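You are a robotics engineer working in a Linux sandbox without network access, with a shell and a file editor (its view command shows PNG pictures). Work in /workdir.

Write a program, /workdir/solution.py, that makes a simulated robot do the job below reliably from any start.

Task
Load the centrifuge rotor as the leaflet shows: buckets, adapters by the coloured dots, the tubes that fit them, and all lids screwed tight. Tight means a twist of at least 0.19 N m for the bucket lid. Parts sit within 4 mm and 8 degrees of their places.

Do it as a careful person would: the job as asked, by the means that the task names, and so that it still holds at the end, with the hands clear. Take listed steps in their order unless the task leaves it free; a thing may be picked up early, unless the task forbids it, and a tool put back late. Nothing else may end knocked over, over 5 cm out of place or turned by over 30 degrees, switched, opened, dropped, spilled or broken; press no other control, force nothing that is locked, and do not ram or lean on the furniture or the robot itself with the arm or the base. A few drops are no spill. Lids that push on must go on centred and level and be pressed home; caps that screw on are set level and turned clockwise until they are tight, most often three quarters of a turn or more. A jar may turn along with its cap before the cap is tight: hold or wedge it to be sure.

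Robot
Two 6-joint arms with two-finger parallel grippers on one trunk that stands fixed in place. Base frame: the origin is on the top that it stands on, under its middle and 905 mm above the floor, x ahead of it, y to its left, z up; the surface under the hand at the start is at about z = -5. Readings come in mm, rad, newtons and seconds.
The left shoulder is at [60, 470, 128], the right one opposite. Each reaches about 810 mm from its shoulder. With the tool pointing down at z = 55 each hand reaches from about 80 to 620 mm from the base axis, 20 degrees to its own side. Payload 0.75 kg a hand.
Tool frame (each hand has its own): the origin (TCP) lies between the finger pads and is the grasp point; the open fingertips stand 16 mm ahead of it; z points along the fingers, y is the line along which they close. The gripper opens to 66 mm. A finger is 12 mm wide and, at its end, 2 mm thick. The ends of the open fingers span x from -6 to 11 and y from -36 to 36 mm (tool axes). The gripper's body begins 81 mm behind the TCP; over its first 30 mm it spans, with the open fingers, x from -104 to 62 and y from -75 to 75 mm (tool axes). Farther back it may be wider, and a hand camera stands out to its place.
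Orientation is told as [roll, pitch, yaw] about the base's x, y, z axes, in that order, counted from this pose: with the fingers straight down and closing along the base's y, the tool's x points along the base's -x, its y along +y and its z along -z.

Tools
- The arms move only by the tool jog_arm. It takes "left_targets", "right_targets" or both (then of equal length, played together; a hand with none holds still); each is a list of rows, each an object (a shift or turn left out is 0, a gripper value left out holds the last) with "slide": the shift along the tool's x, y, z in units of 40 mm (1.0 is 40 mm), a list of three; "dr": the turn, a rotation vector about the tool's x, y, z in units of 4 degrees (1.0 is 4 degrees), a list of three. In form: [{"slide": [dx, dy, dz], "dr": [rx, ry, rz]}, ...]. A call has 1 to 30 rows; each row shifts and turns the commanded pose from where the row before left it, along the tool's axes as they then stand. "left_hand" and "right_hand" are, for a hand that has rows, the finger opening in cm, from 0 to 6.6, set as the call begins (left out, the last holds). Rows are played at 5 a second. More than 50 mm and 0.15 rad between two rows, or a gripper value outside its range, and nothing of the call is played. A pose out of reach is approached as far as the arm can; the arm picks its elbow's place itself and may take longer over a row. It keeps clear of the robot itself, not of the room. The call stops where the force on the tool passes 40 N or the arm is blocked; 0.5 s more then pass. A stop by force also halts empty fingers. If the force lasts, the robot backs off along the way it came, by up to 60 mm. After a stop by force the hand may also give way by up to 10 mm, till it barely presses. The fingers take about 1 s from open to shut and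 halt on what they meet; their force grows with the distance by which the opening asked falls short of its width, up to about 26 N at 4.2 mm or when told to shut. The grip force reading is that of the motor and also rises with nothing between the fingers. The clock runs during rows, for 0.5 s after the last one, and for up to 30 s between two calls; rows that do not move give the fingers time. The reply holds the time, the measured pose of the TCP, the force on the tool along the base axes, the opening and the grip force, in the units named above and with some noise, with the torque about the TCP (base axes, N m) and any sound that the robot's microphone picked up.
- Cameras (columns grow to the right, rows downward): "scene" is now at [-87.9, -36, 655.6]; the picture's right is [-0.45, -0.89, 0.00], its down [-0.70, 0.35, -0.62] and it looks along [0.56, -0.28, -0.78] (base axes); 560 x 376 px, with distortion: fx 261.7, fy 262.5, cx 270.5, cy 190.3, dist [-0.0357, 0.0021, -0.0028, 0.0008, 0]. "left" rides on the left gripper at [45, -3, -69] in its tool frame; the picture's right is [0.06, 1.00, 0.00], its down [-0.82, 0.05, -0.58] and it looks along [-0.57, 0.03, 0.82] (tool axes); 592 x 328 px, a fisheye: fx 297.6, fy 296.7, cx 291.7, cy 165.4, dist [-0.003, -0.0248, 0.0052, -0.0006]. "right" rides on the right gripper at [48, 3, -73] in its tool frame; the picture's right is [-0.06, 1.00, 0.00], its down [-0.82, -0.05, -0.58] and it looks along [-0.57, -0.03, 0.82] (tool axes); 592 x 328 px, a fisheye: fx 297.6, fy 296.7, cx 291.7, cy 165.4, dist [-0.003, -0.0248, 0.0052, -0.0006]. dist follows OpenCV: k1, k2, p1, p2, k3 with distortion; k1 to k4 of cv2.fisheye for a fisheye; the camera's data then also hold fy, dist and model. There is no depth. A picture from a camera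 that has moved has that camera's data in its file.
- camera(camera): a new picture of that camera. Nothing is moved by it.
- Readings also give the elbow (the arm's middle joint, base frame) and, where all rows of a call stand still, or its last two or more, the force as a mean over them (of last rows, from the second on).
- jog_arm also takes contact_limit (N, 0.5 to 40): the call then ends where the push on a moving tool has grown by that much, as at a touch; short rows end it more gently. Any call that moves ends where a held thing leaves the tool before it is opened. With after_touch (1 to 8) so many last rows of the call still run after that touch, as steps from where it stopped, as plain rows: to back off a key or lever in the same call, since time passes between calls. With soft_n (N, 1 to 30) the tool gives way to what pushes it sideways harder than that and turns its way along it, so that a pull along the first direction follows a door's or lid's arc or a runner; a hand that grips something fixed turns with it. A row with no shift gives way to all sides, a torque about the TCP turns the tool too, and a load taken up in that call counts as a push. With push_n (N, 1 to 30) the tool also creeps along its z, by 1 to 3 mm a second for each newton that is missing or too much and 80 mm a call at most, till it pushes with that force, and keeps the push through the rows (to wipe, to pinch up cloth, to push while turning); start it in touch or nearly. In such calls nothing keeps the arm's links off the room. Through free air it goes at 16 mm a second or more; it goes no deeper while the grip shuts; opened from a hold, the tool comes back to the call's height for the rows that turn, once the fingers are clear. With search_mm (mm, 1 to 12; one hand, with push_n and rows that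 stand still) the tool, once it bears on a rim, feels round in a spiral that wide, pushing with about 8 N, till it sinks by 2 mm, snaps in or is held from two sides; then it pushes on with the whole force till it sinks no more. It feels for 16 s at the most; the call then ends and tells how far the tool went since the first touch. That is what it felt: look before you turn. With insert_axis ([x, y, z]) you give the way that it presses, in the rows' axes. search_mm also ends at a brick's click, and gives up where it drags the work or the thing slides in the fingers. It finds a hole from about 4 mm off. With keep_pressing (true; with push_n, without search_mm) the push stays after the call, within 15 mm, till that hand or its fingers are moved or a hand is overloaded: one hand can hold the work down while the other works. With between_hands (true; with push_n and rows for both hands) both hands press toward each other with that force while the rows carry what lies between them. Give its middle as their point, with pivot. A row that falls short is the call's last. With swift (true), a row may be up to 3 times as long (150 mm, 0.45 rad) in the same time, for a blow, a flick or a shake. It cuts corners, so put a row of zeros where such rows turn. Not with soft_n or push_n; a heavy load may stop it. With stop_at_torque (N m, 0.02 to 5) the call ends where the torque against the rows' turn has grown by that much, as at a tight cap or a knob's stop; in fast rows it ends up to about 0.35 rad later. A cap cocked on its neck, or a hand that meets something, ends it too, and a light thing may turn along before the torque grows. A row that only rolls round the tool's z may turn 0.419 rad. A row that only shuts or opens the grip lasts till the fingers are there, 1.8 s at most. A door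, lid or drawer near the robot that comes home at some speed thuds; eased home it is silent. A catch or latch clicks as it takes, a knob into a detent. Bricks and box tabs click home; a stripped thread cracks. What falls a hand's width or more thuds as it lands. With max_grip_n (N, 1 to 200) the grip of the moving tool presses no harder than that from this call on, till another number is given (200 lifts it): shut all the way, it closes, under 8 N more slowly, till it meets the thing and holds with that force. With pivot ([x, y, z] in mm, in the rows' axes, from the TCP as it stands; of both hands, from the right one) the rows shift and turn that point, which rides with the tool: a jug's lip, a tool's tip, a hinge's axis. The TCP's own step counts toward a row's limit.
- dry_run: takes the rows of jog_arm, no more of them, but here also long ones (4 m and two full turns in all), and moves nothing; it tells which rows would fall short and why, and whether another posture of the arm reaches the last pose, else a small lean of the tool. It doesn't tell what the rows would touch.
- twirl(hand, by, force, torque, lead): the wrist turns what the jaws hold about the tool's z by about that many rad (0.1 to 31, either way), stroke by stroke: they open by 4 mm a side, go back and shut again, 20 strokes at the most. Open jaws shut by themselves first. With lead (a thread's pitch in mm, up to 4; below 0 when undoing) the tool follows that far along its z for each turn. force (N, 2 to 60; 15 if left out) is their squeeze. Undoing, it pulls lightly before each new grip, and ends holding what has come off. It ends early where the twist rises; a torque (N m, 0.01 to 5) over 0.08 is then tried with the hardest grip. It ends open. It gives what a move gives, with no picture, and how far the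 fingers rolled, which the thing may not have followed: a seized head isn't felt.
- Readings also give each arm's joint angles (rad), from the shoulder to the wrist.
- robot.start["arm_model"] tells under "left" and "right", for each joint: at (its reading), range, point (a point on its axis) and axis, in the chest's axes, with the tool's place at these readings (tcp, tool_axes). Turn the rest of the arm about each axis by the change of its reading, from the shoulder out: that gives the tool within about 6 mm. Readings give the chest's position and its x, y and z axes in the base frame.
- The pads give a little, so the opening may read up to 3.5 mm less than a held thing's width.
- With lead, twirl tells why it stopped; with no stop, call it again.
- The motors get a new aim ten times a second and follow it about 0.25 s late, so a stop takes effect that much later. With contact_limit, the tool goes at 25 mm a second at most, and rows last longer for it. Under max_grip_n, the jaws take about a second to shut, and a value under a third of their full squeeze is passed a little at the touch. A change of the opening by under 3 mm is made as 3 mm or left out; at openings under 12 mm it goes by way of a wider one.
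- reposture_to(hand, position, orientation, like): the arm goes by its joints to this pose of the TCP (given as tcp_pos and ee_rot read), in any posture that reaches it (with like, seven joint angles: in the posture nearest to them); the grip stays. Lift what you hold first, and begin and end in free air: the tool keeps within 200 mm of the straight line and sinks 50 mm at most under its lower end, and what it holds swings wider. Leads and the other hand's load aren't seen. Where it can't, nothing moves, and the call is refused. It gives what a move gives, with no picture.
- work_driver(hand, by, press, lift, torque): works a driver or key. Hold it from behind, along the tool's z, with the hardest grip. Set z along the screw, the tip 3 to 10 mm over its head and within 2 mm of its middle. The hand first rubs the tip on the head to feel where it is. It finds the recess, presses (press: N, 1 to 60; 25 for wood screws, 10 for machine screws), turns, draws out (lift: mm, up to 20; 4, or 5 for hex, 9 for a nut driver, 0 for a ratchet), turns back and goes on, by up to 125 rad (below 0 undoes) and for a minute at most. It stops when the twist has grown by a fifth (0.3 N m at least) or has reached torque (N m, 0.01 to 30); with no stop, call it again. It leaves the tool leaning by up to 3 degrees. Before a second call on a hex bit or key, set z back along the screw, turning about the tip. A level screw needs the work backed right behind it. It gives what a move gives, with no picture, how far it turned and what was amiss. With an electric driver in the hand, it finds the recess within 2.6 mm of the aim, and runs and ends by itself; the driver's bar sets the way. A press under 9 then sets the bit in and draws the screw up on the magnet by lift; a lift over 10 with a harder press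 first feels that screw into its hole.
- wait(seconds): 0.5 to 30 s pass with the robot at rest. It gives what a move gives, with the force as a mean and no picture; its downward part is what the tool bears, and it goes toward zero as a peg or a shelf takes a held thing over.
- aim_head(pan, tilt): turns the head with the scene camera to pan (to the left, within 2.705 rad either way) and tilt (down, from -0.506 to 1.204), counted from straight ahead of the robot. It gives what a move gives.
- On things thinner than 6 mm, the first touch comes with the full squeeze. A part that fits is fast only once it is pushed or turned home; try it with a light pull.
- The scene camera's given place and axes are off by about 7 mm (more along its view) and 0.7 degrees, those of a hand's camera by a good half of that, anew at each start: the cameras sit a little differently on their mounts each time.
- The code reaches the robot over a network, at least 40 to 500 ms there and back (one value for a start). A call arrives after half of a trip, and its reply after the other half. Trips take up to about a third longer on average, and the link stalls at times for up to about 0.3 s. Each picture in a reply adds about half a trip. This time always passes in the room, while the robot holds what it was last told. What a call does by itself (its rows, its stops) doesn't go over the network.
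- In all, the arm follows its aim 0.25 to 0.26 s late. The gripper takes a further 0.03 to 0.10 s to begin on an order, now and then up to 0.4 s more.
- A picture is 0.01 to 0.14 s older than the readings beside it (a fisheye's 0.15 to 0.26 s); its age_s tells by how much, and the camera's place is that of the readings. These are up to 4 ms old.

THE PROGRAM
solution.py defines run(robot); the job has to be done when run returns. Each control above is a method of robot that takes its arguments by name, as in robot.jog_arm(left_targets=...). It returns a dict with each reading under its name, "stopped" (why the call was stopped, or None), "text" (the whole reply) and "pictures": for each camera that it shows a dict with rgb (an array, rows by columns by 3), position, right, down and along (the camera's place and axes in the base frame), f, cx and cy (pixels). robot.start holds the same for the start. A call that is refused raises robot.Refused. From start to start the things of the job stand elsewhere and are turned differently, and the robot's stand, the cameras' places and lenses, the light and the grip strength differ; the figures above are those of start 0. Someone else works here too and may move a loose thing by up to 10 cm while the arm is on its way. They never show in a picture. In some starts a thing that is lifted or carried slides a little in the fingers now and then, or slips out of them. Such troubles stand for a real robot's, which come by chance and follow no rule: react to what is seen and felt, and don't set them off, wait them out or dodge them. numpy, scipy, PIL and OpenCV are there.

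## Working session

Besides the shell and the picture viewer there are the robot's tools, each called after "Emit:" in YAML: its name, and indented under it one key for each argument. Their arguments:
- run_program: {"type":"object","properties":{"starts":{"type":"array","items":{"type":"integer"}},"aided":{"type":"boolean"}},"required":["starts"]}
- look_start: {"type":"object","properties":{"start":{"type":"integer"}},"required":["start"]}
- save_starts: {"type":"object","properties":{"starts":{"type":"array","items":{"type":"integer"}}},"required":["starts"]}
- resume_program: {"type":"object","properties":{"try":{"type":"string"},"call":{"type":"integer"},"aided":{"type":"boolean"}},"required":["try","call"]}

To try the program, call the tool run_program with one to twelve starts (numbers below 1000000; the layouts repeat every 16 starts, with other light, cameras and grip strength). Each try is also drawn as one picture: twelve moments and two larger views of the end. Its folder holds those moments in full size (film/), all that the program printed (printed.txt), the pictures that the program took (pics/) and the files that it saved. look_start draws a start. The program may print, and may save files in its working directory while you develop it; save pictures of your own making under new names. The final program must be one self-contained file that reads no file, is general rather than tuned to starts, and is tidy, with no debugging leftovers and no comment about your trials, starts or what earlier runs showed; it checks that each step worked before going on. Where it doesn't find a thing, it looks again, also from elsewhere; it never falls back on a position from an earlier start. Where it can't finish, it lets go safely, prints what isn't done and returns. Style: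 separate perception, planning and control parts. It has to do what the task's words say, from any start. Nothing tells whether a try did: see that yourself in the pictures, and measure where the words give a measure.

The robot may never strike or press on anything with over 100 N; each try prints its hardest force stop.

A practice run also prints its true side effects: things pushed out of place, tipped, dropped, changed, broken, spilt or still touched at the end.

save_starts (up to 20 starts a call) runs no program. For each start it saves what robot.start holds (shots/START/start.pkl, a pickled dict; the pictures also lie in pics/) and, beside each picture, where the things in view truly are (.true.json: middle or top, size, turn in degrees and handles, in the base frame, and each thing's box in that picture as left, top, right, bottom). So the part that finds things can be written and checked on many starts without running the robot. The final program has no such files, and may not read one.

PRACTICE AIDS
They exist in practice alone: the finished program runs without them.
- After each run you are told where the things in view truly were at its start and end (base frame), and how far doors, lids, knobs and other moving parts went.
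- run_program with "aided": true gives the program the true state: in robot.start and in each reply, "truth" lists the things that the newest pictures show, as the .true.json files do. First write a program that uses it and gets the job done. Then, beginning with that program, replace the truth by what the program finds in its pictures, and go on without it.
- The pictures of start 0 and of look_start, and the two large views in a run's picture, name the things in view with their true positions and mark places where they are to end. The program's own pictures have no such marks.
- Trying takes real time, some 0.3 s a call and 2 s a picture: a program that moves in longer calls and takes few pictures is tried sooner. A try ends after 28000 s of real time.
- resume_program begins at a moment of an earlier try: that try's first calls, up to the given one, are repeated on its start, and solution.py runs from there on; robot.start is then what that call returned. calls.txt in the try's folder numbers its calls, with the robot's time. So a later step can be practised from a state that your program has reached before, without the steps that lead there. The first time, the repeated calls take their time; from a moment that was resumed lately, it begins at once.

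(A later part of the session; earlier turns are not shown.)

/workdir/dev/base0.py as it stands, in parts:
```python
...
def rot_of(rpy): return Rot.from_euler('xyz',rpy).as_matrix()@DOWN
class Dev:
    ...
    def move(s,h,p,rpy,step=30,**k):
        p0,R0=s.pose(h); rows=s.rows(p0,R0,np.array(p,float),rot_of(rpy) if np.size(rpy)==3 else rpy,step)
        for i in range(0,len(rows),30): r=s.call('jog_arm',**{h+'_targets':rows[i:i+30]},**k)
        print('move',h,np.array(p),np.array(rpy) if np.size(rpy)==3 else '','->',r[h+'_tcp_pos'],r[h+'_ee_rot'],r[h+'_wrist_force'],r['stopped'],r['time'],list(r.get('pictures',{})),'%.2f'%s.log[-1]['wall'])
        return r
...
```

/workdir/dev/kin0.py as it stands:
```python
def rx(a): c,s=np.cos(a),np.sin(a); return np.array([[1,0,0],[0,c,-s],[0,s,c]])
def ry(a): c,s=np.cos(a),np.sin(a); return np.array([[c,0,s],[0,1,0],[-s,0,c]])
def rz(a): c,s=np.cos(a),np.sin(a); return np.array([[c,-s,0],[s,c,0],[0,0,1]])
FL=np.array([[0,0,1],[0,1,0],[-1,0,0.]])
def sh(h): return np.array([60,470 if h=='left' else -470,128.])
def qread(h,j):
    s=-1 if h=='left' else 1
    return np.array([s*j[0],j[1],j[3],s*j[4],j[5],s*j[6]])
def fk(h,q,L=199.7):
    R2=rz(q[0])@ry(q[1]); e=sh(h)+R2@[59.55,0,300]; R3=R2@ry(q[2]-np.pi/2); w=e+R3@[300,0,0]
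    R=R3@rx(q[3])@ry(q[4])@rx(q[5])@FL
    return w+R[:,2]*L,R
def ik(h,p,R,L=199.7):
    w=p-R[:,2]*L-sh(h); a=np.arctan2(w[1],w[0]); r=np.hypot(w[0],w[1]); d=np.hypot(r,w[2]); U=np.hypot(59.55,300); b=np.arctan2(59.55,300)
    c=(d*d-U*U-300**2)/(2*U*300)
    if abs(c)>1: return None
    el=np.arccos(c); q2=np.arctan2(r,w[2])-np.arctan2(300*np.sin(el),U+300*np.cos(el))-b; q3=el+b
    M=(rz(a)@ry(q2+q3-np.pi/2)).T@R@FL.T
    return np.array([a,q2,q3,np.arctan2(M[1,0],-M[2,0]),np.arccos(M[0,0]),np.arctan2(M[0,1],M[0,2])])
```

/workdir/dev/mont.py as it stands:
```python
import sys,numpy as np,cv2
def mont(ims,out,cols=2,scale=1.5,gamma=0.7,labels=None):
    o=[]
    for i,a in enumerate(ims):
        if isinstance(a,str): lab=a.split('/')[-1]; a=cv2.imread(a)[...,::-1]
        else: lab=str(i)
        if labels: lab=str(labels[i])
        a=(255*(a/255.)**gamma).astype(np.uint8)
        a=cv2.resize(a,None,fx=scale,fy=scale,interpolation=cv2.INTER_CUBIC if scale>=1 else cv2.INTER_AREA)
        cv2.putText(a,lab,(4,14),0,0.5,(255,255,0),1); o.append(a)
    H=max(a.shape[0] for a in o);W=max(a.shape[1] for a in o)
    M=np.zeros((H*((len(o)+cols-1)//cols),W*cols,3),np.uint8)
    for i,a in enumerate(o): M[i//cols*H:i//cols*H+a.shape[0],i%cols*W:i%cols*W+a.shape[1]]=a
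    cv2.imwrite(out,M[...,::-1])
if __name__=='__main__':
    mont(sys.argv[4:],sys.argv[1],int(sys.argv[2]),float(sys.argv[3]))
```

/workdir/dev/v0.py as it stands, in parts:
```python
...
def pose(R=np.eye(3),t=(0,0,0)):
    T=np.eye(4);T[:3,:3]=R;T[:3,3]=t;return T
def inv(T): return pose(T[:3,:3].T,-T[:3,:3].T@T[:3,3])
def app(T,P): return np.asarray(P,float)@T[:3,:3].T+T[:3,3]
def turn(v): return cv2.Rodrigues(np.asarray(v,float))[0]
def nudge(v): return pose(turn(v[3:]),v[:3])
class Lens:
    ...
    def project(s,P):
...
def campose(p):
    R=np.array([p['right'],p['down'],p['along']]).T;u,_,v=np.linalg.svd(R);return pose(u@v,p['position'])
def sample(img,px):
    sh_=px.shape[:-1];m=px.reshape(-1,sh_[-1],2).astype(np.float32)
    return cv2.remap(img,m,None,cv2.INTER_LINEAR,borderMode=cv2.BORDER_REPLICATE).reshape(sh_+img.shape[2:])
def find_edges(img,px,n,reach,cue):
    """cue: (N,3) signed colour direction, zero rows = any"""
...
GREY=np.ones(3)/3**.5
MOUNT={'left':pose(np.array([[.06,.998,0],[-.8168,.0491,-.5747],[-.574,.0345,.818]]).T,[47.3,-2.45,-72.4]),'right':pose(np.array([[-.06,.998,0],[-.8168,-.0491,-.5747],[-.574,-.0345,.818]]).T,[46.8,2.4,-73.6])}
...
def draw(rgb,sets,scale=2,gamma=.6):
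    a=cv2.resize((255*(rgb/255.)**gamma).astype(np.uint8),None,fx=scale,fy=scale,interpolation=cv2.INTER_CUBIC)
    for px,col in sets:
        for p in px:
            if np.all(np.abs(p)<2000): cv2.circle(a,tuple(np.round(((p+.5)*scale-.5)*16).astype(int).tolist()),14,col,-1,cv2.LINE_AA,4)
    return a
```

```bash
cd /workdir; cat > dev/v1.py <<'E'
from v0 import *
def unit(v): v=np.asarray(v,float);return v/np.linalg.norm(v,axis=-1,keepdims=True)
YEL=unit([1,.6,-1.6]);BLU=unit([-1,-.3,1.3]);ORA=unit([1.3,-.3,-1]);ANY=np.zeros(3)
G0=dict(aR=21.5,aH=90,bl=15.2,ye=9,wR=17,sR=11,wC=12,sC=12,tH=115,bR=25.5,bN=25,bI=22.5,bH=78,pZ=55,pR=3.5,pL=36,lR=28.5,lT=28,lH=62,lB=10,dR=95,dH=8,hub=34,hZ=62,dot=23,dr=7.5,fi=27,fo=34,fZ=58,fE=80,fP=71,fT=72)
def ring(z,r,cue,n=48,c=(0,0)):
    a=np.arange(n)*2*np.pi/n;cs,sn=np.cos(a),np.sin(a)
    return np.stack([c[0]+r*cs,c[1]+r*sn,z+0*a],1),np.stack([-sn,cs,0*a],1),np.stack([-cs,-sn,0*a],1),np.tile(cue,(n,1))
def seg(a,b,inw,cue,n):
    a=np.array(a,float);b=np.array(b,float);u=(np.arange(n)[:,None]+.5)/n
    return a+u*(b-a),np.tile(unit(b-a),(n,1)),np.tile(inw,(n,1)).astype(float),np.tile(cue,(n,1))
def sides(z0,z1,r,eye,cue,n=14):
    d=max(np.hypot(eye[0],eye[1]),r+.01);a=np.arctan2(eye[1],eye[0]);o=[]
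    for s in(1,-1):
        b=a+s*np.arccos(r/d);e=np.array([np.cos(b),np.sin(b),0]);o.append(seg(e*r+[0,0,z0],e*r+[0,0,z1],-e,cue,n))
    return o
def moved(T,cs): return [(app(T,P),t@T[:3,:3].T,i@T[:3,:3].T,c) for P,t,i,c in cs]
def curves(kind,eye,G):
    g=type('g',(),G)
    if kind in('blue','yellow'):
        c=BLU if kind=='blue' else YEL
        o=[ring(g.aH,g.aR,ANY),ring(g.aH,g.bl if kind=='blue' else g.ye,-GREY,32),ring(0,g.aR,ANY)]+sides(2,88,g.aR,eye,ANY)
    elif kind in('wide','slim'):
        r,h=(g.wR,g.wC) if kind=='wide' else (g.sR,g.sC)
        o=[ring(g.tH,r,ANY,32),ring(g.tH-h,r,ANY,32)]
    elif kind=='bucket':
        o=[ring(g.bH,g.bN,ANY),ring(g.bH,g.bI,-GREY),ring(0,g.bR,-GREY)]+sides(3,48,g.bR,eye,-GREY)
        for s in(1,-1):
            T=pose(rx(s*np.pi/2),[0,0,g.pZ]);o+=moved(T,sides(28,35,g.pR,app(inv(T),eye),ANY,4)+[ring(g.pL,g.pR,ANY,10)])
    elif kind=='lid':
        o=[ring(g.lH,g.lT,ANY),ring(0,g.lR,-GREY),ring(g.lB,g.lR,GREY)]+sides(14,60,g.lT,eye,ANY)
    elif kind=='rotor':
        o=[ring(g.dH,g.dR,ANY,120),ring(0,g.dR,-GREY,120)]
        for k in range(4):
            q=[ring(g.hZ+.3,g.dr,ANY,20,(g.dot,0)),seg([g.hub,-24,g.hZ],[g.hub,24,g.hZ],[-1,0,0],GREY,12)]
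            for s in(1,-1):
                q+=[seg([37,s*g.fi,g.fZ],[52,s*g.fi,g.fZ],[0,s,0],GREY,5),seg([37,s*g.fo,g.fZ],[52,s*g.fo,g.fZ],[0,-s,0],GREY,5)]
            o+=moved(pose(rz(k*np.pi/2)),q)
    return [np.vstack(x) for x in zip(*o)]
def solids(kind,G):
    g=type('g',(),G)
    return dict(blue=[(0,g.aH,g.aR)],yellow=[(0,g.aH,g.aR)],wide=[(g.tH-g.wC,g.tH,g.wR),(0,105,14)],slim=[(g.tH-g.sC,g.tH,g.sR),(0,105,8)],bucket=[(0,66,g.bR),(66,g.bH,g.bN)],lid=[(0,g.lB,g.lR),(0,g.lH,g.lT)],
      rotor=[(0,g.dH,g.dR),(30,g.hZ,-g.hub,g.hub,-g.hub,g.hub)]+[b for s in(1,-1) for lo,hi in [sorted((s*g.fi,s*g.fo))] for z,a,e in((g.fZ,-g.fE,g.fE),(g.fT,56,g.fE),(g.fT,-g.fE,-56)) for b in((35,z,a,e,lo,hi),(35,z,lo,hi,a,e))])[kind]
def hidden(P,eye,sol,m=-.15):
    d=eye-P;d=np.where(np.abs(d)<1e-9,1e-9,d);out=np.zeros(len(P),bool)
    def slab(k,a,b):
        u,v=(a-m-P[:,k])/d[:,k],(b+m-P[:,k])/d[:,k];return np.minimum(u,v),np.maximum(u,v)
    for s in sol:
        lo,hi=slab(2,s[0],s[1])
        if len(s)==3:
            A=(d[:,:2]**2).sum(1);B=(d[:,:2]*P[:,:2]).sum(1);D=np.sqrt(np.maximum(B*B-A*((P[:,:2]**2).sum(1)-(s[2]+m)**2),0));sp=[((-B-D)/A,(-B+D)/A)]
        else: sp=[slab(0,s[2],s[3]),slab(1,s[4],s[5])]
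        for a,b in sp: lo=np.maximum(lo,a);hi=np.minimum(hi,b)
        out|=np.maximum(lo,0)<np.minimum(hi,1)
    return out
def finger_mask(lens,M,w,shape):
    m=np.zeros(shape,np.uint8);I=inv(M)
    poly=np.array([[-34,8.8,-70],[-2.2,0,16],[7.6,0,16],[7.6,2,16],[14.74,17.7,-20],[19,22,-22],[20,40,-22],[22,48,-32],[30,60,-70]]);u=np.linspace(0,1,8)[:,None]
    P=np.vstack([a+u*(b-a) for a,b in zip(poly,np.roll(poly,-1,0))])
    for s in(1,-1): cv2.fillPoly(m,[np.round(lens.project(app(I,(P+[0,w/2,0])*[1,s,1]))).astype(np.int32)],1)
    m=cv2.dilate(m,np.ones((7,7),np.uint8));yy,xx=np.indices(shape);m[np.hypot(xx-lens.c[0],yy-lens.c[1])>295]=1
    return m
def visible(V,bodies,G):
    """list per body: idx, px, normal(inward), cue"""
    out=[];T=V['T'];I=inv(T);lens=V['lens'];H,W=V['img'].shape[:2]
    for b in bodies:
        P,t,inw,cue=curves(b['kind'],app(inv(b['T']),T[:3,3]),G);C=I@b['T'];Pc=app(C,P);px=lens.project(Pc)
        ok=(Pc[:,2]>5)&(px[:,0]>3)&(px[:,0]<W-4)&(px[:,1]>3)&(px[:,1]<H-4);i=np.nonzero(ok)[0]
        if V.get('mask') is not None: i=i[V['mask'][px[i,1].astype(int),px[i,0].astype(int)]==0]
        for o in bodies:
            if len(i): J=inv(o['T']);i=i[~hidden(app(J@b['T'],P[i]),app(J,T[:3,3]),solids(o['kind'],G),-.1 if o is b else 2)]
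        tt=lens.project(app(C,P[i]+.1*t[i]))-px[i];n=unit(np.stack([-tt[:,1],tt[:,0]],1));n*=np.sign(((lens.project(app(C,P[i]+.1*inw[i]))-px[i])*n).sum(1))[:,None]
        out.append((i,px[i],n,cue[i],Pc[i]))
    return out
def coarse(V,bodies,G):
    vis=visible(V,bodies,G);Pc=np.vstack([v[4] for v in vis])[::2];n=np.vstack([v[2] for v in vis])[::2];cue=np.vstack([v[3] for v in vis])[::2]
    if len(Pc)<20: return
    im=np.sqrt(cv2.GaussianBlur(V['img'],(0,0),2.));a=np.radians(np.arange(-7,7.1,.7));grid=np.stack(np.meshgrid(a,a,np.radians(np.arange(-6,6.1,2))),-1).reshape(-1,3);R=Rot.from_rotvec(grid).as_matrix()
    px=V['lens'].project(Pc@R);g=sample(im,px+3*n)-sample(im,px-3*n);s=np.where(cue.any(1),(g*cue).sum(2),np.linalg.norm(g,axis=2))
    V['T']=V['T']@pose(R[np.clip(s,0,3).mean(1).argmax()])
def measure(V,bodies,G,reach):
    V['e']=[]
    for k,(i,px,n,cue,Pc) in enumerate(visible(V,bodies,G)):
        if len(i)<3: continue
        o,s=find_edges(V['img'],px,n,reach,cue);w=np.clip((s-1.5)/6,0,1);ok=w>0
        V['e'].append((k,i[ok],(px+o[:,None]*n)[ok],n[ok],w[ok]))
def grad(lens,Pc,n):
    p=lens.project(Pc);return p,np.stack([((lens.project(Pc+e*.01)-p)*n).sum(1)/.01 for e in np.eye(3)],1)
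def show(V,bodies,G,scale=1.6):
    return draw(V['rgb'],[(v[1],(255,0,0)) for v in visible(V,bodies,G)],scale)
E
cat > dev/fitgeo.py <<'E'
from v1 import *
import os
def load(s):
    L=pickle.load(open(f'runs/004_start{s}/log.pkl','rb'));mo=pickle.load(open('tmp/mounts.pkl','rb'));T=L['start']['truth'];bodies=[];ad=iter(['blue','yellow','blue','yellow'])
    for t in T:
        k={'rotor bucket':'bucket','bucket lid':'lid','tube adapter':None}.get(t['name'],t['name'][:4]) or next(ad)
        bodies.append(dict(kind=k,T=pose(rz(np.radians(t['yaw'])),t['centre'][:2]+[t['foot_top_z'][0]])))
    bodies.append(dict(kind='rotor',T=bodies[0]['T']@pose(rz(np.radians(-35)),[0,-170,0])))
    if s==0: del bodies[9]
    for b in bodies:b['T0']=b['T'].copy()
    views=[]
    for i,e in enumerate(L['log']):
        if e['tag']=='view':
            h=e['args']['camera'];p=e['reply']['pictures'][h];r=L['log'][i-1]['reply'];tool=pose(rot_of(r[h+'_ee_rot']),r[h+'_tcp_pos']);lens=Lens(p)
            views.append(dict(i=i,h=h,s=s,rgb=p['rgb'],img=cv2.GaussianBlur(p['rgb'].astype(np.float32),(0,0),.7),lens=lens,tool=tool,given=campose(p),M=mo[s,h],T=tool@mo[s,h],T0=tool@mo[s,h],mask=finger_mask(lens,mo[s,h],66,p['rgb'].shape[:2]),cmd=L['log'][i-2]['cmd'],r=r))
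    return bodies,views
if __name__=='__main__':
    ims=[]
    for s,js in((0,(40,44)),(6,(3,)),(8,(45,))):
        bodies,views=load(s)
        for j in js: coarse(views[j],bodies,G0);ims.append(show(views[j],bodies,G0))
    mont(ims,'tmp/a.png',2,1,1)
E
time python3 dev/fitgeo.py
```

```text
real	0m2.436s
user	0m2.053s
sys	0m0.551s
```

View /workdir/tmp/a.png

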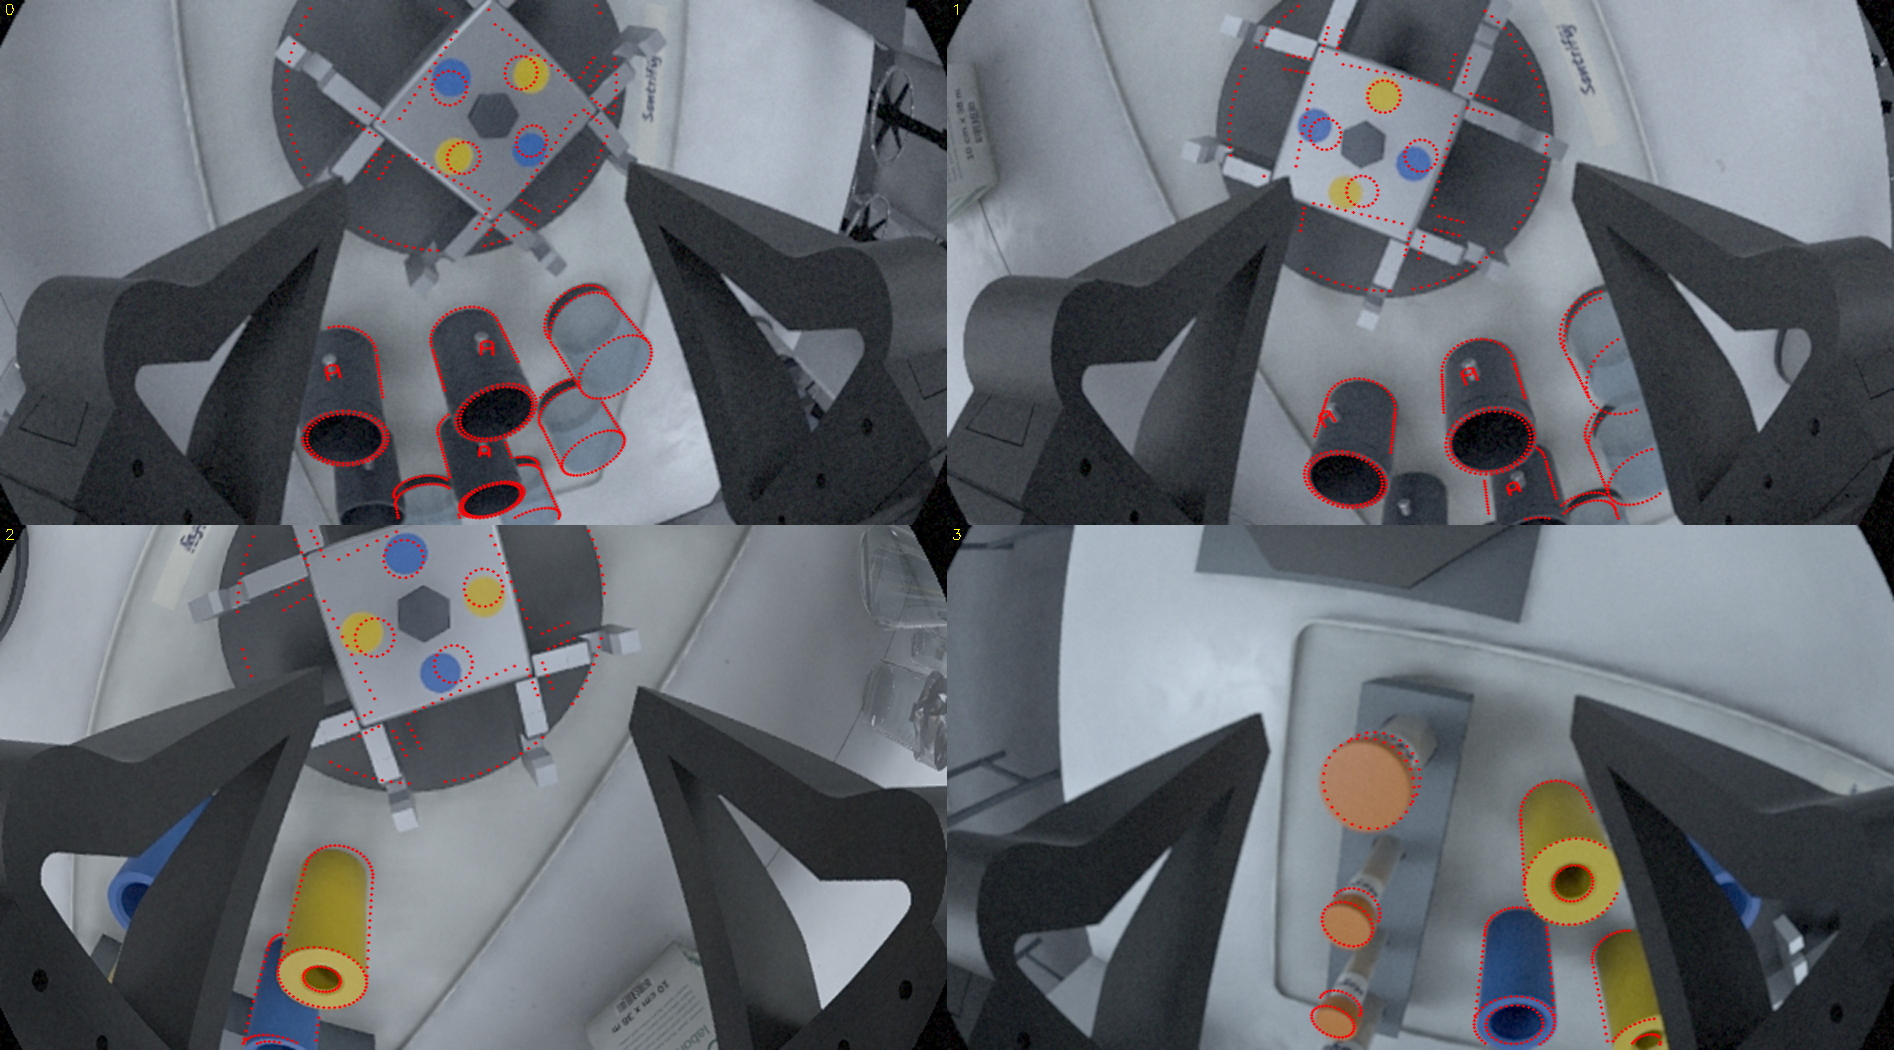

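```bash
cd /workdir; sed -i 's/ring(0,g.aR,ANY)/ring(g.aZ,g.aB,ANY)/; s/ring(0,g.bR,-GREY)/ring(g.bZ,g.bB,-GREY)/; s/pZ=55/pZ=47,aZ=2,aB=21.5,bZ=1,bB=25.5/; s/dR=95/dR=100/; s/hub=34/hub=37/; s/dot=23/dot=25/; s/fi=27,fo=34/fi=33,fo=41/; s/\[37,s/[41,s/g; s/\[52,s/[56,s/g; s/fE=80/fE=88/; s/(g.fT,56,g.fE),(g.fT,-g.fE,-56)/(g.fT,62,g.fE),(g.fT,-g.fE,-62)/;s/fT=72/fT=64/; s/(0,g.aH,g.aR)/(6,g.aH,g.aR)/g; s/(0,66,g.bR)/(4,66,g.bR)/' dev/v1.py
cat > dev/fitgeo2.py <<'E'
from fitgeo import *
def bundle(data,G,free,cams=True):
    nG=len(free);N=nG;
    for bodies,views in data:
        for b in bodies:b['o']=N;N+=6
        for V in views:V['o']=N;N+=6
    H=np.zeros((N,N));g=np.zeros(N);H[range(nG),range(nG)]+=1
    for bodies,views in data:
        for b in bodies+views:
            sg=np.array([.3,.3,.3,1e-4,1e-4,.006]) if 'kind' in b else np.array([15,15,15,.1,.1,.1])
            if b.get('kind')=='rotor': sg=np.array([2,2,.3,1e-4,1e-4,.2])
            d=np.r_[b['T'][:3,3]-b['T0'][:3,3],Rot.from_matrix(b['T'][:3,:3]@b['T0'][:3,:3].T).as_rotvec()];ix=b['o']+np.arange(6);H[ix,ix]+=1/sg**2;g[ix]+=d/sg**2
        for V in views:
            rs=[];I=inv(V['T']);V['H']=np.zeros((6,6))
            for k,i,q,n,w in V['e']:
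                b=bodies[k];eye=app(inv(b['T']),V['T'][:3,3]);P=curves(b['kind'],eye,G)[0][i];Pw=app(b['T'],P);p,gr=grad(V['lens'],app(I,Pw),n);gw=gr@V['T'][:3,:3].T;r=((p-q)*n).sum(1)
                fr=[j for j,f in enumerate(free) if f in DEP[b['kind']]]
                Jg=[(((curves(b['kind'],eye,{**G,free[j]:G[free[j]]+.01})[0][i]-P)/.01@b['T'][:3,:3].T)*gw).sum(1)[:,None] for j in fr]
                J=np.hstack(Jg+[gw,np.cross(Pw-b['T'][:3,3],gw),-gw,-np.cross(Pw-V['T'][:3,3],gw)]);ix=np.r_[fr,b['o']+np.arange(6),V['o']+np.arange(6)].astype(int)
                W=w/(1+(r/V['c'])**2)/1.**2;H[np.ix_(ix,ix)]+=J.T@(J*W[:,None]);g[ix]+=J.T@(W*r);rs.append(r);V['H']+=J[:,-6:].T@(J[:,-6:]*W[:,None])
            V['res']=np.concatenate(rs) if rs else np.array([9.])
    x=-np.linalg.solve(H,g)
    for j,f in enumerate(free):G[f]+=x[j]
    for bodies,views in data:
        for b in bodies+views: d=x[b['o']:b['o']+6];b['T']=pose(turn(d[3:])@b['T'][:3,:3],b['T'][:3,3]+d[:3])
DEP={k:[f for f in G0 if np.abs(curves(k,np.array([200.,100,200]),{**G0,f:G0[f]+.1})[0]-curves(k,np.array([200.,100,200]),G0)[0]).max()>0] for k in('blue','yellow','wide','slim','bucket','lid','rotor')}
if __name__=='__main__':
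    data=[load(s) for s in(0,6,8)];G=dict(G0);free=sorted(set(sum(DEP.values(),[]))-{'aH'})
    for b,vs in data:
        for V in vs:coarse(V,b,G)
    for it,reach in enumerate([9,7,6,5,4,3,3,2.5,2,2]):
        for b,vs in data:
            for V in vs:measure(V,b,G,reach);V['c']=reach/4
        bundle(data,G,[]);bundle(data,G,free if it else[])
        print(it,np.percentile([np.median(np.abs(V['res'])) for b,vs in data for V in vs],[10,50,90]),flush=True)
    print({k:round(float(v),2) for k,v in G.items()})
    for b,vs in data:
        print((inv(b[0]['T0'])@b[-1]['T'])[:3,3],np.degrees(Rot.from_matrix((inv(b[0]['T0'])@b[-1]['T'])[:3,:3]).as_rotvec()))
        for V in vs: V['img']=V['rgb']
    pickle.dump((data,G),open('tmp/geo.pkl','wb'))
    mont([show(data[s][1][j],data[s][0],G) for s,j in((0,40),(1,3),(2,45),(2,8))],'tmp/a.png',2,1,1)
E
time python3 dev/fitgeo2.py
```

```text
0 [0.69  0.972 1.362]
1 [0.487 0.719 0.978]
2 [0.309 0.418 0.59 ]
3 [0.252 0.33  0.475]
4 [0.165 0.244 0.364]
5 [0.164 0.241 0.338]
6 [0.148 0.22  0.323]
7 [0.15  0.219 0.319]
8 [0.133 0.202 0.3  ]
9 [0.141 0.207 0.3  ]
{'aR': 21.48, 'aH': 90.0, 'bl': 15.42, 'ye': 9.11, 'wR': 16.78, 'sR': 10.78, 'wC': 10.39, 'sC': 10.49, 'tH': 114.4, 'bR': 25.56, 'bN': 23.19, 'bI': 23.18, 'bH': 78.24, 'pZ': 45.72, 'aZ': 1.81, 'aB': 20.92, 'bZ': 3.14, 'bB': 25.58, 'pR': 3.48, 'pL': 35.56, 'lR': 28.65, 'lT': 27.05, 'lH': 61.07, 'lB': 11.43, 'dR': 99.73, 'dH': 8.54, 'hub': 35.37, 'hZ': 65.57, 'dot': 24.03, 'dr': 7.84, 'fi': 27.38, 'fo': 36.62, 'fZ': 65.73, 'fE': 88.0, 'fP': 71.0, 'fT': 64.0}
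[  -0.569 -169.881    1.66 ] [  0.001   0.001 -45.329]
[   0.61  -170.218    1.866] [  0.      0.002 -44.727]
[   1.603 -170.487    1.788] [  0.002   0.003 -44.532]
real	2m9.210s
user	2m7.828s
sys	0m3.261s
```

View /workdir/tmp/a.png

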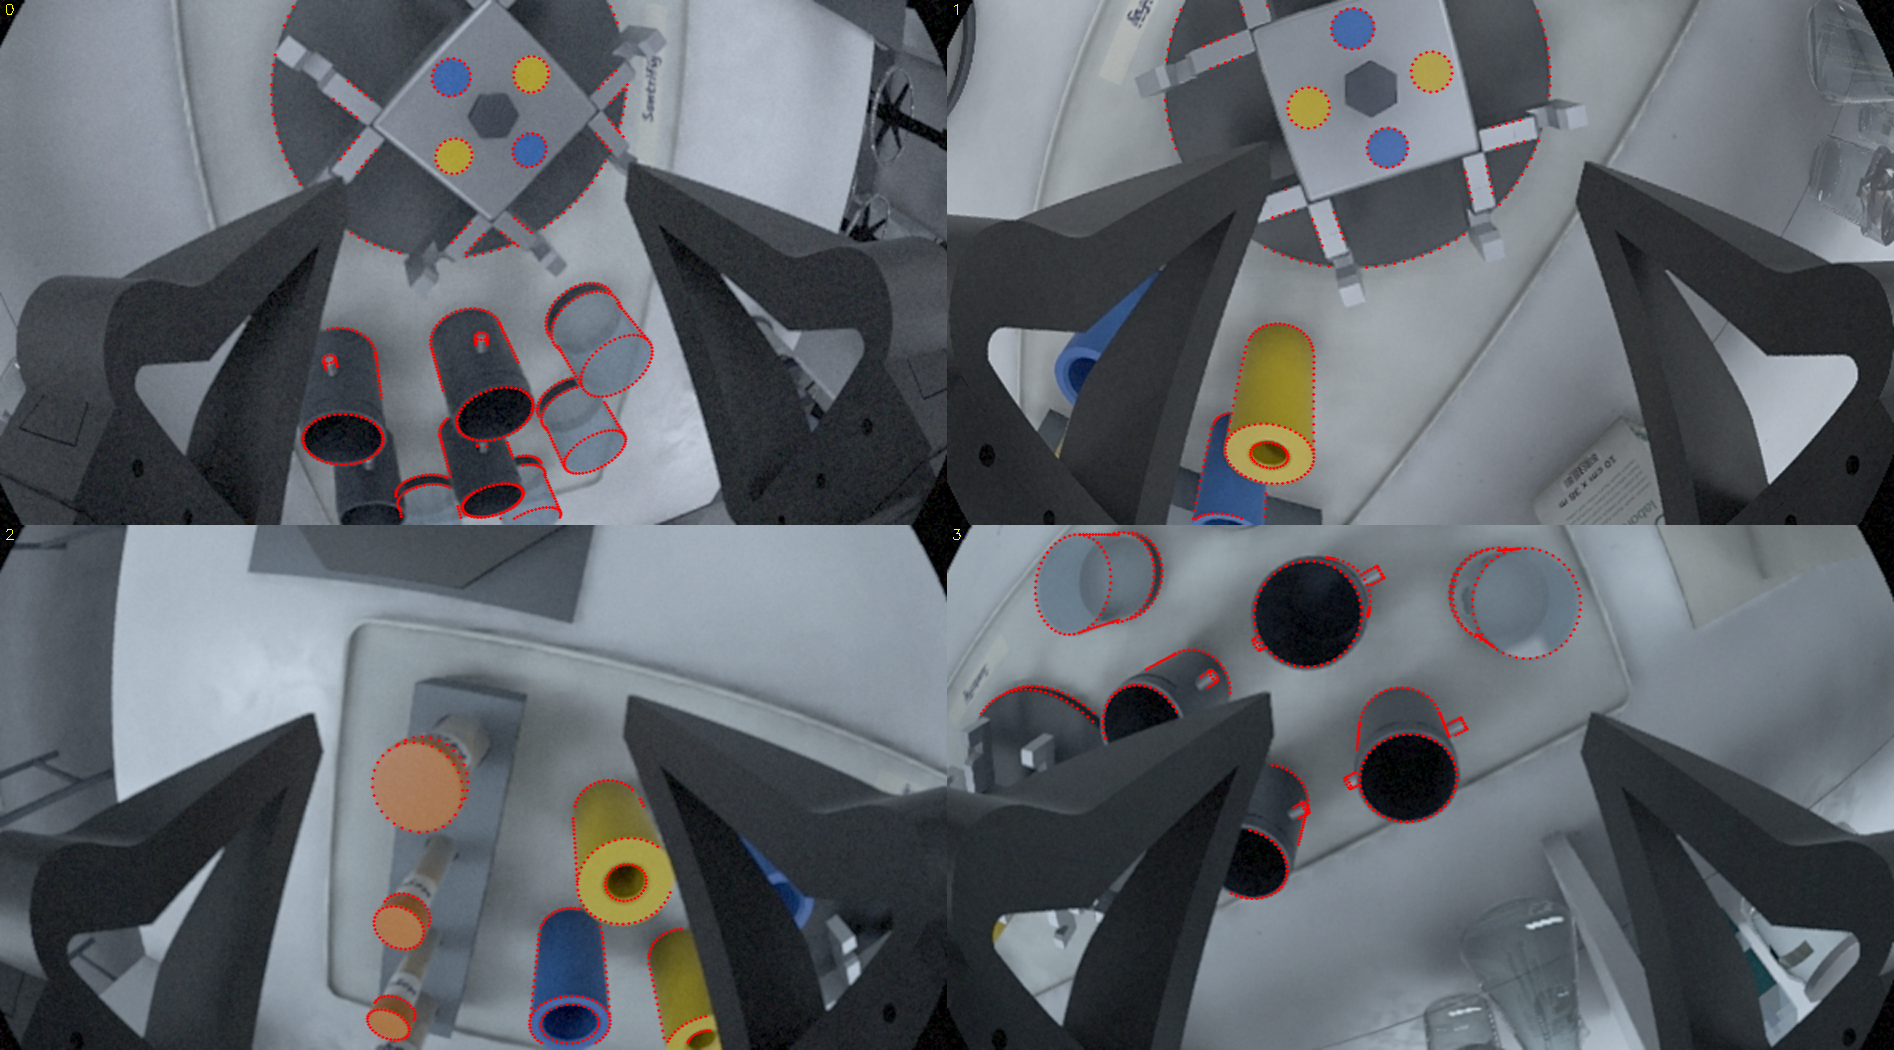

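```bash
cd /workdir; cat > dev/slot.py <<'E'
from v1 import *
data,G=pickle.load(open('tmp/geo.pkl','rb'))
xs=np.arange(30,100,.1);zs=np.arange(80,20,-.1);X,Z=np.meshgrid(xs,zs);ims=[]
for yy,sg in((27.5,-1),(36.5,1)):
  acc=0;n=0
  for bodies,views in data:
    T=bodies[-1]['T'].copy();T[2,3]=bodies[0]['T0'][2,3]
    for V in views:
        for k in range(4):
            for s in(1,-1):
                B=T@pose(rz(k*np.pi/2));eye=app(inv(B),V['T'][:3,3]);d=eye-[72,s*yy,55]
                if np.linalg.norm(d)>260 or unit(d)[1]*s*sg<.5: continue
                px=V['lens'].project(app(inv(V['T'])@B,np.stack([X,0*X+s*yy,Z],-1)))
                if px.min()<0 or px[...,0].max()>590 or px[...,1].max()>326 or sample(V['mask'],px).max()>0: continue
                a=cv2.GaussianBlur(sample(V['rgb'].astype(np.float32).mean(2),px),(0,0),3);acc=acc+np.minimum(np.hypot(*np.gradient(a)),1.);n+=1
  print(n);a=np.repeat((acc/acc.max()*255).astype(np.uint8)[...,None],3,2)
  for x in range(30,100,5): cv2.line(a,((x-30)*10,0),((x-30)*10,600),(90,0,0),1);cv2.putText(a,str(x),((x-30)*10,595),0,.4,(255,255,0))
  for z in range(25,80,5): cv2.line(a,(0,(80-z)*10),(700,(80-z)*10),(90,0,0),1);cv2.putText(a,str(z),(0,(80-z)*10),0,.4,(255,255,0))
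  ims.append(a)
mont(ims,'tmp/a.png',2,1,1)
E
python3 dev/slot.py
cat > dev/kinfit.py <<'E'
from v1 import *
data,G=pickle.load(open('tmp/geo.pkl','rb'))
def diff(A,B): return np.r_[A[:3,3]-B[:3,3],Rot.from_matrix(A[:3,:3]@B[:3,:3].T).as_rotvec()]
def grav(h,q):
    # torque-like terms
    R2=ry(q[1]);e=R2@[59.55,0,300];R3=R2@ry(q[2]-np.pi/2);f=R3@[300,0,0];R4=R3@rx(q[3]);t=R4@ry(q[4])@[100,0,0]
    m=np.cross(t,[0,0,-1.])
    return np.array([0,(2.3*e[0]+1.3*f[0]+.8*t[0])/800,(1.3*f[0]+.8*t[0])/400,m@R3[:,0]/100,m@R4[:,1]/100,0])
def model(V,x):
    q=V['q']+x[:6]+x[6:12]*V['g']+x[12:18]*V['dir'];p,R=fk(V['h'],q);T=pose(R,p)@pose(turn(x[21:24])@V['M'][:3,:3],V['M'][:3,3]+x[18:21])
    S=pose(t=sh(V['h']));return S@nudge(x[24:30])@inv(S)@T
for bodies,views in data:
    for h in('left','right'):
        vs=[V for V in views if V['h']==h and len(V['res'])>150 and np.median(abs(V['res']))<.33]
        for V in vs:
            V['q']=ik(h,V['tool'][:3,3],V['tool'][:3,:3]);V['g']=grav(h,V['q']);V['dq']=ik(h,*V['cmd'][1:])-V['q']
            V['L']=np.linalg.cholesky(np.linalg.inv(np.linalg.inv(V['H'])+np.diag([.3,.3,.3,.002,.002,.002])**2)).T
        dq=np.array([V['dq'] for V in vs]);mid=(np.percentile(dq,90,axis=0)+np.percentile(dq,10,axis=0))/2;hw=(np.percentile(dq,90,axis=0)-np.percentile(dq,10,axis=0))/2
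        for V in vs:V['dir']=np.clip((V['dq']-mid)/hw*2,-1,1)
        E=np.array([diff(V['T']@inv(V['M']),V['tool']) for V in vs]);E[:,3:]*=57.3
        print(vs[0]['s'],h,len(vs),'raw',E.mean(0).round(1),E.std(0).round(2),'cmd mid',(mid*1e3).round(),'hw',(hw*1e3).round())
        for name,sg in dict(off=[.1,0,0,0,0,0,0],grav=[.1,.05,0,0,0,0,0],back=[.1,.05,.01,0,0,0,0],mount=[.1,.05,.01,1,.005,0,0],base=[.1,.05,.01,1,.005,5,.02]).items():
            sg=np.repeat(sg,[6,6,6,3,3,3,3])
            o=least_squares(lambda x:np.concatenate([V['L']@diff(V['T'],model(V,x*sg)) for V in vs]+[x]),np.zeros(30),loss='soft_l1',max_nfev=20);x=o.x*sg
            E=np.array([diff(V['T']@inv(V['M']),model(V,x)@inv(V['M'])) for V in vs]);E[:,3:]*=57.3
            print('  %6s'%name,(1.48*np.median(abs(E),0)).round(2),'%4d'%o.cost,*(((x[:18]*1e3).round().astype(int),x[18:21].round(1),(x[21:24]*1e3).round(),x[24:27].round(1),(x[27:]*1e3).round()) if name in('base','back') else ()))
E
python3 dev/kinfit.py
```

```text
22
11
0 left 29 raw [-2.5 -2.1 -0.  -0.6  0.1  2.4] [0.54 0.54 0.83 0.41 0.32 0.16] cmd mid [   3.   -4. -182.   -2.  166.   -2.] hw [ 3. 53. 56. 14. 19. 48.]
     off [0.45 0.88 0.66 0.15 0.2  0.1 ]  102
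    grav [0.36 0.74 0.39 0.19 0.2  0.1 ]   88
    back [0.3  0.69 0.43 0.18 0.18 0.09]   85 [ -4 -10  -7  -7 -14 -44   0   5  16   1  -6   0   0   0  -1  -1   0  -1] [0. 0. 0.] [0. 0. 0.] [0. 0. 0.] [0. 0. 0.]
   mount [0.19 0.49 0.3  0.09 0.18 0.07]   59
    base [0.24 0.25 0.22 0.08 0.07 0.06]   37 [  2  -3  -2  -9  -6 -38   0   3   0   2   0   0   0   0   0   0   0   1] [ 0.7  0.3 -0.1] [ 3. -1. -1.] [-2.1 -0.3 -1.3] [ 1. -4.  0.]
0 right 36 raw [-5.2  5.6  0.   3.  -0.3 -1.5] [2.72 2.2  2.32 0.47 0.81 0.6 ] cmd mid [-1. -5. -4.  2.  1. -1.] hw [ 3. 18. 10.  4.  6.  6.]
     off [1.8  1.72 1.6  0.23 0.26 0.09]  386
    grav [1.01 1.34 0.47 0.41 0.27 0.08]  298
    back [1.05 1.23 0.31 0.39 0.24 0.08]  295 [ -1 -40  47  44 -43  16   0  22 -20  14   4   0   0   0  -1   1  -1   0] [0. 0. 0.] [0. 0. 0.] [0. 0. 0.] [0. 0. 0.]
   mount [0.92 1.39 0.33 0.43 0.2  0.08]  249
    base [0.09 0.08 0.24 0.06 0.05 0.05]   19 [-13   5  -2  44 -39   4   0   0   0  -2  -2   0   0   0   0   0   0   0] [ 1.  0. -1.] [-2. -1. -0.] [-8.4 -2.3 -1.1] [ 0. -6. -0.]
6 left 35 raw [-4.1 -3.3  2.3 -1.6  0.3  2.3] [1.01 0.7  0.76 0.38 0.27 0.17] cmd mid [  2. -13. -15. -10.  10.   2.] hw [ 3. 22. 18.  5. 14.  7.]
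     off [0.55 0.86 0.93 0.15 0.16 0.1 ]  175
    grav [0.51 0.81 0.38 0.21 0.11 0.1 ]  136
    back [0.5  0.88 0.36 0.19 0.13 0.11]  133 [ -5 -21   8 -16 -20 -45   0   9   3  10  -9   0   0   0   0   1   1   0] [0. 0. 0.] [0. 0. 0.] [0. 0. 0.] [0. 0. 0.]
   mount [0.24 0.61 0.35 0.14 0.09 0.06]   94
    base [0.16 0.15 0.18 0.04 0.05 0.04]   15 [  4  -2 -18 -11 -11 -36   0   1   7   0  -1   0   0   0   0   0   0   0] [ 0.9  0.4 -0.3] [ 3. -1. -1.] [-5.4  0.5 -0.9] [-2.  5.  0.]
6 right 35 raw [ 1.8 -0.2 -2.  -1.1 -1.3 -1.6] [0.8  1.01 1.15 0.56 0.47 0.26] cmd mid [ -6. -14.  -6.   9.   2.  -7.] hw [ 6. 23. 13.  5.  8.  7.]
     off [0.76 0.8  0.52 0.15 0.12 0.07]  123
    grav [0.71 0.81 0.45 0.15 0.12 0.06]  120
    back [0.72 0.75 0.44 0.14 0.13 0.07]  115 [  9   7 -19 -30   0  40   0  -1  18  -3  -2   0   0   0   0  -1   0   0] [0. 0. 0.] [0. 0. 0.] [0. 0. 0.] [0. 0. 0.]
   mount [0.5  0.34 0.51 0.13 0.11 0.06]   82
    base [0.12 0.21 0.17 0.04 0.04 0.03]   18 [  8   4   8 -26  -2  39   0  -2  -3  -3  -1   0   0   0   0   0   0   0] [ 1.2 -0.  -0.9] [-2. -3.  0.] [1.5 1.3 0.2] [-5. -4.  0.]
8 left 34 raw [-2.9 -3.3 -1.3 -0.9 -0.7 -0.2] [0.88 0.69 0.6  0.11 0.14 0.21] cmd mid [  1. -10.  -1.  -7.  -1.  -0.] hw [ 4. 22. 12.  4. 11.  7.]
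     off [0.76 0.77 0.67 0.12 0.2  0.05]  152
    grav [0.67 0.94 0.36 0.1  0.22 0.07]  124
    back [0.69 0.99 0.35 0.11 0.21 0.07]  123 [ -9 -14   9   3 -27  -7   0   7   8   5  -5   0   0   0   0   0   1   0] [0. 0. 0.] [0. 0. 0.] [0. 0. 0.] [0. 0. 0.]
   mount [0.34 0.25 0.3  0.09 0.11 0.06]   75
    base [0.18 0.18 0.18 0.05 0.04 0.06]   21 [ -1   7   8   1 -24   1   0   0  -4   2   0   0   0   0   0   0   0   0] [ 0.8  0.4 -0.2] [ 3. -0. -0.] [-3.8 -0.3  0.1] [-4. -7. -0.]
8 right 34 raw [-0.3  2.4 -1.8 -0.6 -2.2  0.6] [1.03 1.67 1.16 0.53 0.25 0.33] cmd mid [ -7. -19.  -9.  16.   3. -12.] hw [ 8. 21. 14.  6.  9.  9.]
     off [0.94 1.11 0.66 0.16 0.3  0.07]  202
    grav [0.96 1.16 0.39 0.19 0.29 0.06]  177
    back [0.94 0.98 0.39 0.18 0.23 0.09]  171 [ 20  -8 -19 -36 -23  11   0   6  29  -1 -14   0  -1   0   0   0  -1   0] [0. 0. 0.] [0. 0. 0.] [0. 0. 0.] [0. 0. 0.]
   mount [0.49 0.38 0.28 0.12 0.13 0.06]   88
    base [0.16 0.2  0.17 0.04 0.04 0.07]   21 [ 11   0   9 -33 -22   2   0  -1  -1  -3  -2   0   0   0   0   0   0   0] [ 1.1  0.  -1. ] [-2. -3.  0.] [-2.2  1.2 -0.2] [-5. -4.  0.]
```

View /workdir/tmp/a.png

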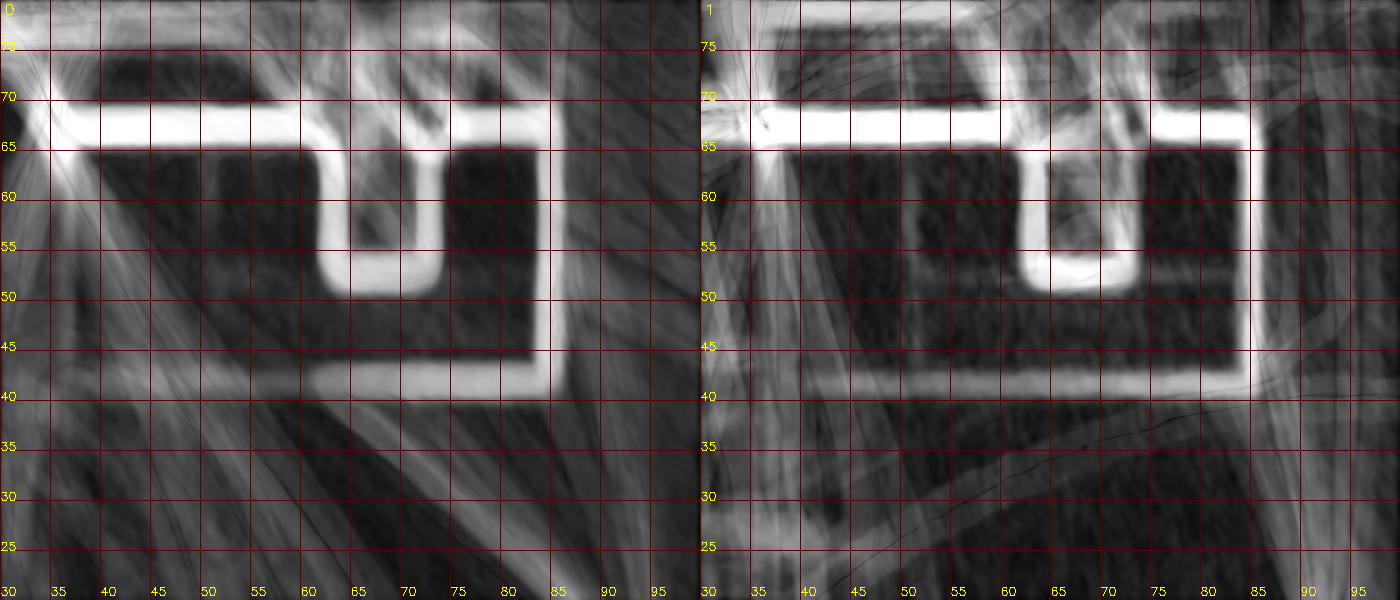

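```bash
cd /workdir
cat > dev/kinfit2.py <<'E'
src=open('/workdir/dev/kinfit.py').read().split('for bodies,views in data')[0];exec(src)
cal={}
for bodies,views in data:
    for h in('left','right'):
        vs=[V for V in views if V['h']==h and len(V['res'])>150 and np.median(abs(V['res']))<.33]
        D=np.array([diff(inv(V['tool'])@V['given'],MOUNT[h]) for V in vs]);m=D.mean(0);Mg=pose(turn(m[3:])@MOUNT[h][:3,:3],MOUNT[h][:3,3]+m[:3]);s=''
        for mode in('joint','given','tool'):
            for V in vs:
                T=V['tool'] if mode=='tool' else V['given']@inv(Mg)
                V['q']=ik(h,T[:3,3],T[:3,:3]) if mode!='joint' else qread(h,V['r'][h+'_joint angles']);V['g']=grav(h,V['q']);V['dir']=0
                V['L']=np.linalg.cholesky(np.linalg.inv(np.linalg.inv(V['H'])+np.diag([.15,.15,.15,.001,.001,.001])**2)).T
            sg=np.repeat([.03,0,0,1,.005,5,.005],[6,6,6,3,3,3,3])
            o=least_squares(lambda x:np.concatenate([V['L']@diff(V['T'],model(V,x*sg)) for V in vs]+[x]),np.zeros(30),loss='soft_l1',max_nfev=20);x=o.x*sg;s+=' %s %d'%(mode,o.cost)
        print(vs[0]['s'],h,D.std(0),s,(x[:6]*1e3).round(),x[18:21].round(1),(x[21:24]*1e3).round(),x[24:27].round(1),(x[27:]*1e3).round())
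        M=vs[0]['M'];cal[vs[0]['s'],h]=(x[:6],x[24:30],pose(turn(x[21:24])@M[:3,:3],M[:3,3]+x[18:21]))
    cal[vs[0]['s']]=[(b['kind'],b['T']) for b in bodies]
pickle.dump(cal,open('tmp/cal.pkl','wb'))
for s in(0,6,8):
    L=pickle.load(open(f'runs/004_start{s}/log.pkl','rb'))
    for h in('left','right'):
        E=[e for e in L['log'] if e['tag']=='step' and e['cmd'][0]==h]
        q=np.array([ik(h,np.array(e['reply'][h+'_tcp_pos']),rot_of(e['reply'][h+'_ee_rot'])) for e in E]);qc=np.array([ik(*e['cmd']) for e in E]);l=(qc-q)*1e3
        F=np.array([e['reply'][h+'_wrist_force'] for e in E])
        print(s,h,((np.percentile(l,97,axis=0)-np.percentile(l,3,axis=0))/2).round(1),np.ptp(F,axis=0))
E
python3 dev/kinfit2.py
```

```text
0 left [0.167 0.155 0.162 0.001 0.001 0.001]  joint 79 given 60 tool 69 [  2.   3.  -3.  -9.  -9. -37.] [ 0.7  0.3 -0. ] [ 3. -1. -1.] [-2.7  0.2  0.2] [ 1. -3.  0.]
0 right [0.138 0.195 0.123 0.001 0.001 0.   ]  joint 69 given 40 tool 46 [-13.   6.  -2.  44. -39.   4.] [ 1.   0.  -0.7] [-2. -1.  0.] [-8.4 -2.3 -0.6] [ 0. -6. -0.]
6 left [0.156 0.152 0.147 0.001 0.001 0.001]  joint 88 given 28 tool 38 [  3.   1. -12. -11. -11. -36.] [ 0.9  0.3 -0.2] [ 3. -1. -1.] [-5.5  0.8 -0.6] [-1.  5.  0.]
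6 right [0.167 0.124 0.175 0.001 0.001 0.001]  joint 111 given 45 tool 49 [  8.   3.   6. -26.  -2.  38.] [ 1.1  0.1 -0.6] [-1. -2.  1.] [1.7 1.5 0.1] [-3. -5.  0.]
8 left [0.154 0.16  0.152 0.001 0.001 0.001]  joint 80 given 36 tool 47 [ -1.   6.   3.   1. -24.   1.] [ 0.7  0.3 -0.2] [ 2. -0. -0.] [-4.  -0.1  0.4] [-2. -6. -0.]
8 right [0.136 0.172 0.134 0.001 0.001 0.001]  joint 83 given 43 tool 47 [ 11.  -0.   7. -33. -22.   2.] [ 1.1  0.  -0.4] [-2. -2.  0.] [-2.2  1.3  0.1] [-3. -4.  0.]
0 left [ 4.2 16.9 12.   1.3  6.4  5. ] [16.7 22.6 11.9]
0 right [ 3.9 18.6 10.2  1.1  5.4  3.9] [18.1 23.7 12.5]
6 left [ 3.8 17.5 13.5  0.9  7.4  4.3] [17.9 24.1 12.7]
6 right [ 5.3 17.9 12.   3.3  6.   6.4] [19.  25.2 13.4]
8 left [ 4.7 16.6 10.3  1.   5.6  4.6] [18.1 23.3 12.8]
8 right [ 4.9 17.3 11.   1.   5.6  4.7] [20.1 28.1 15.4]
```

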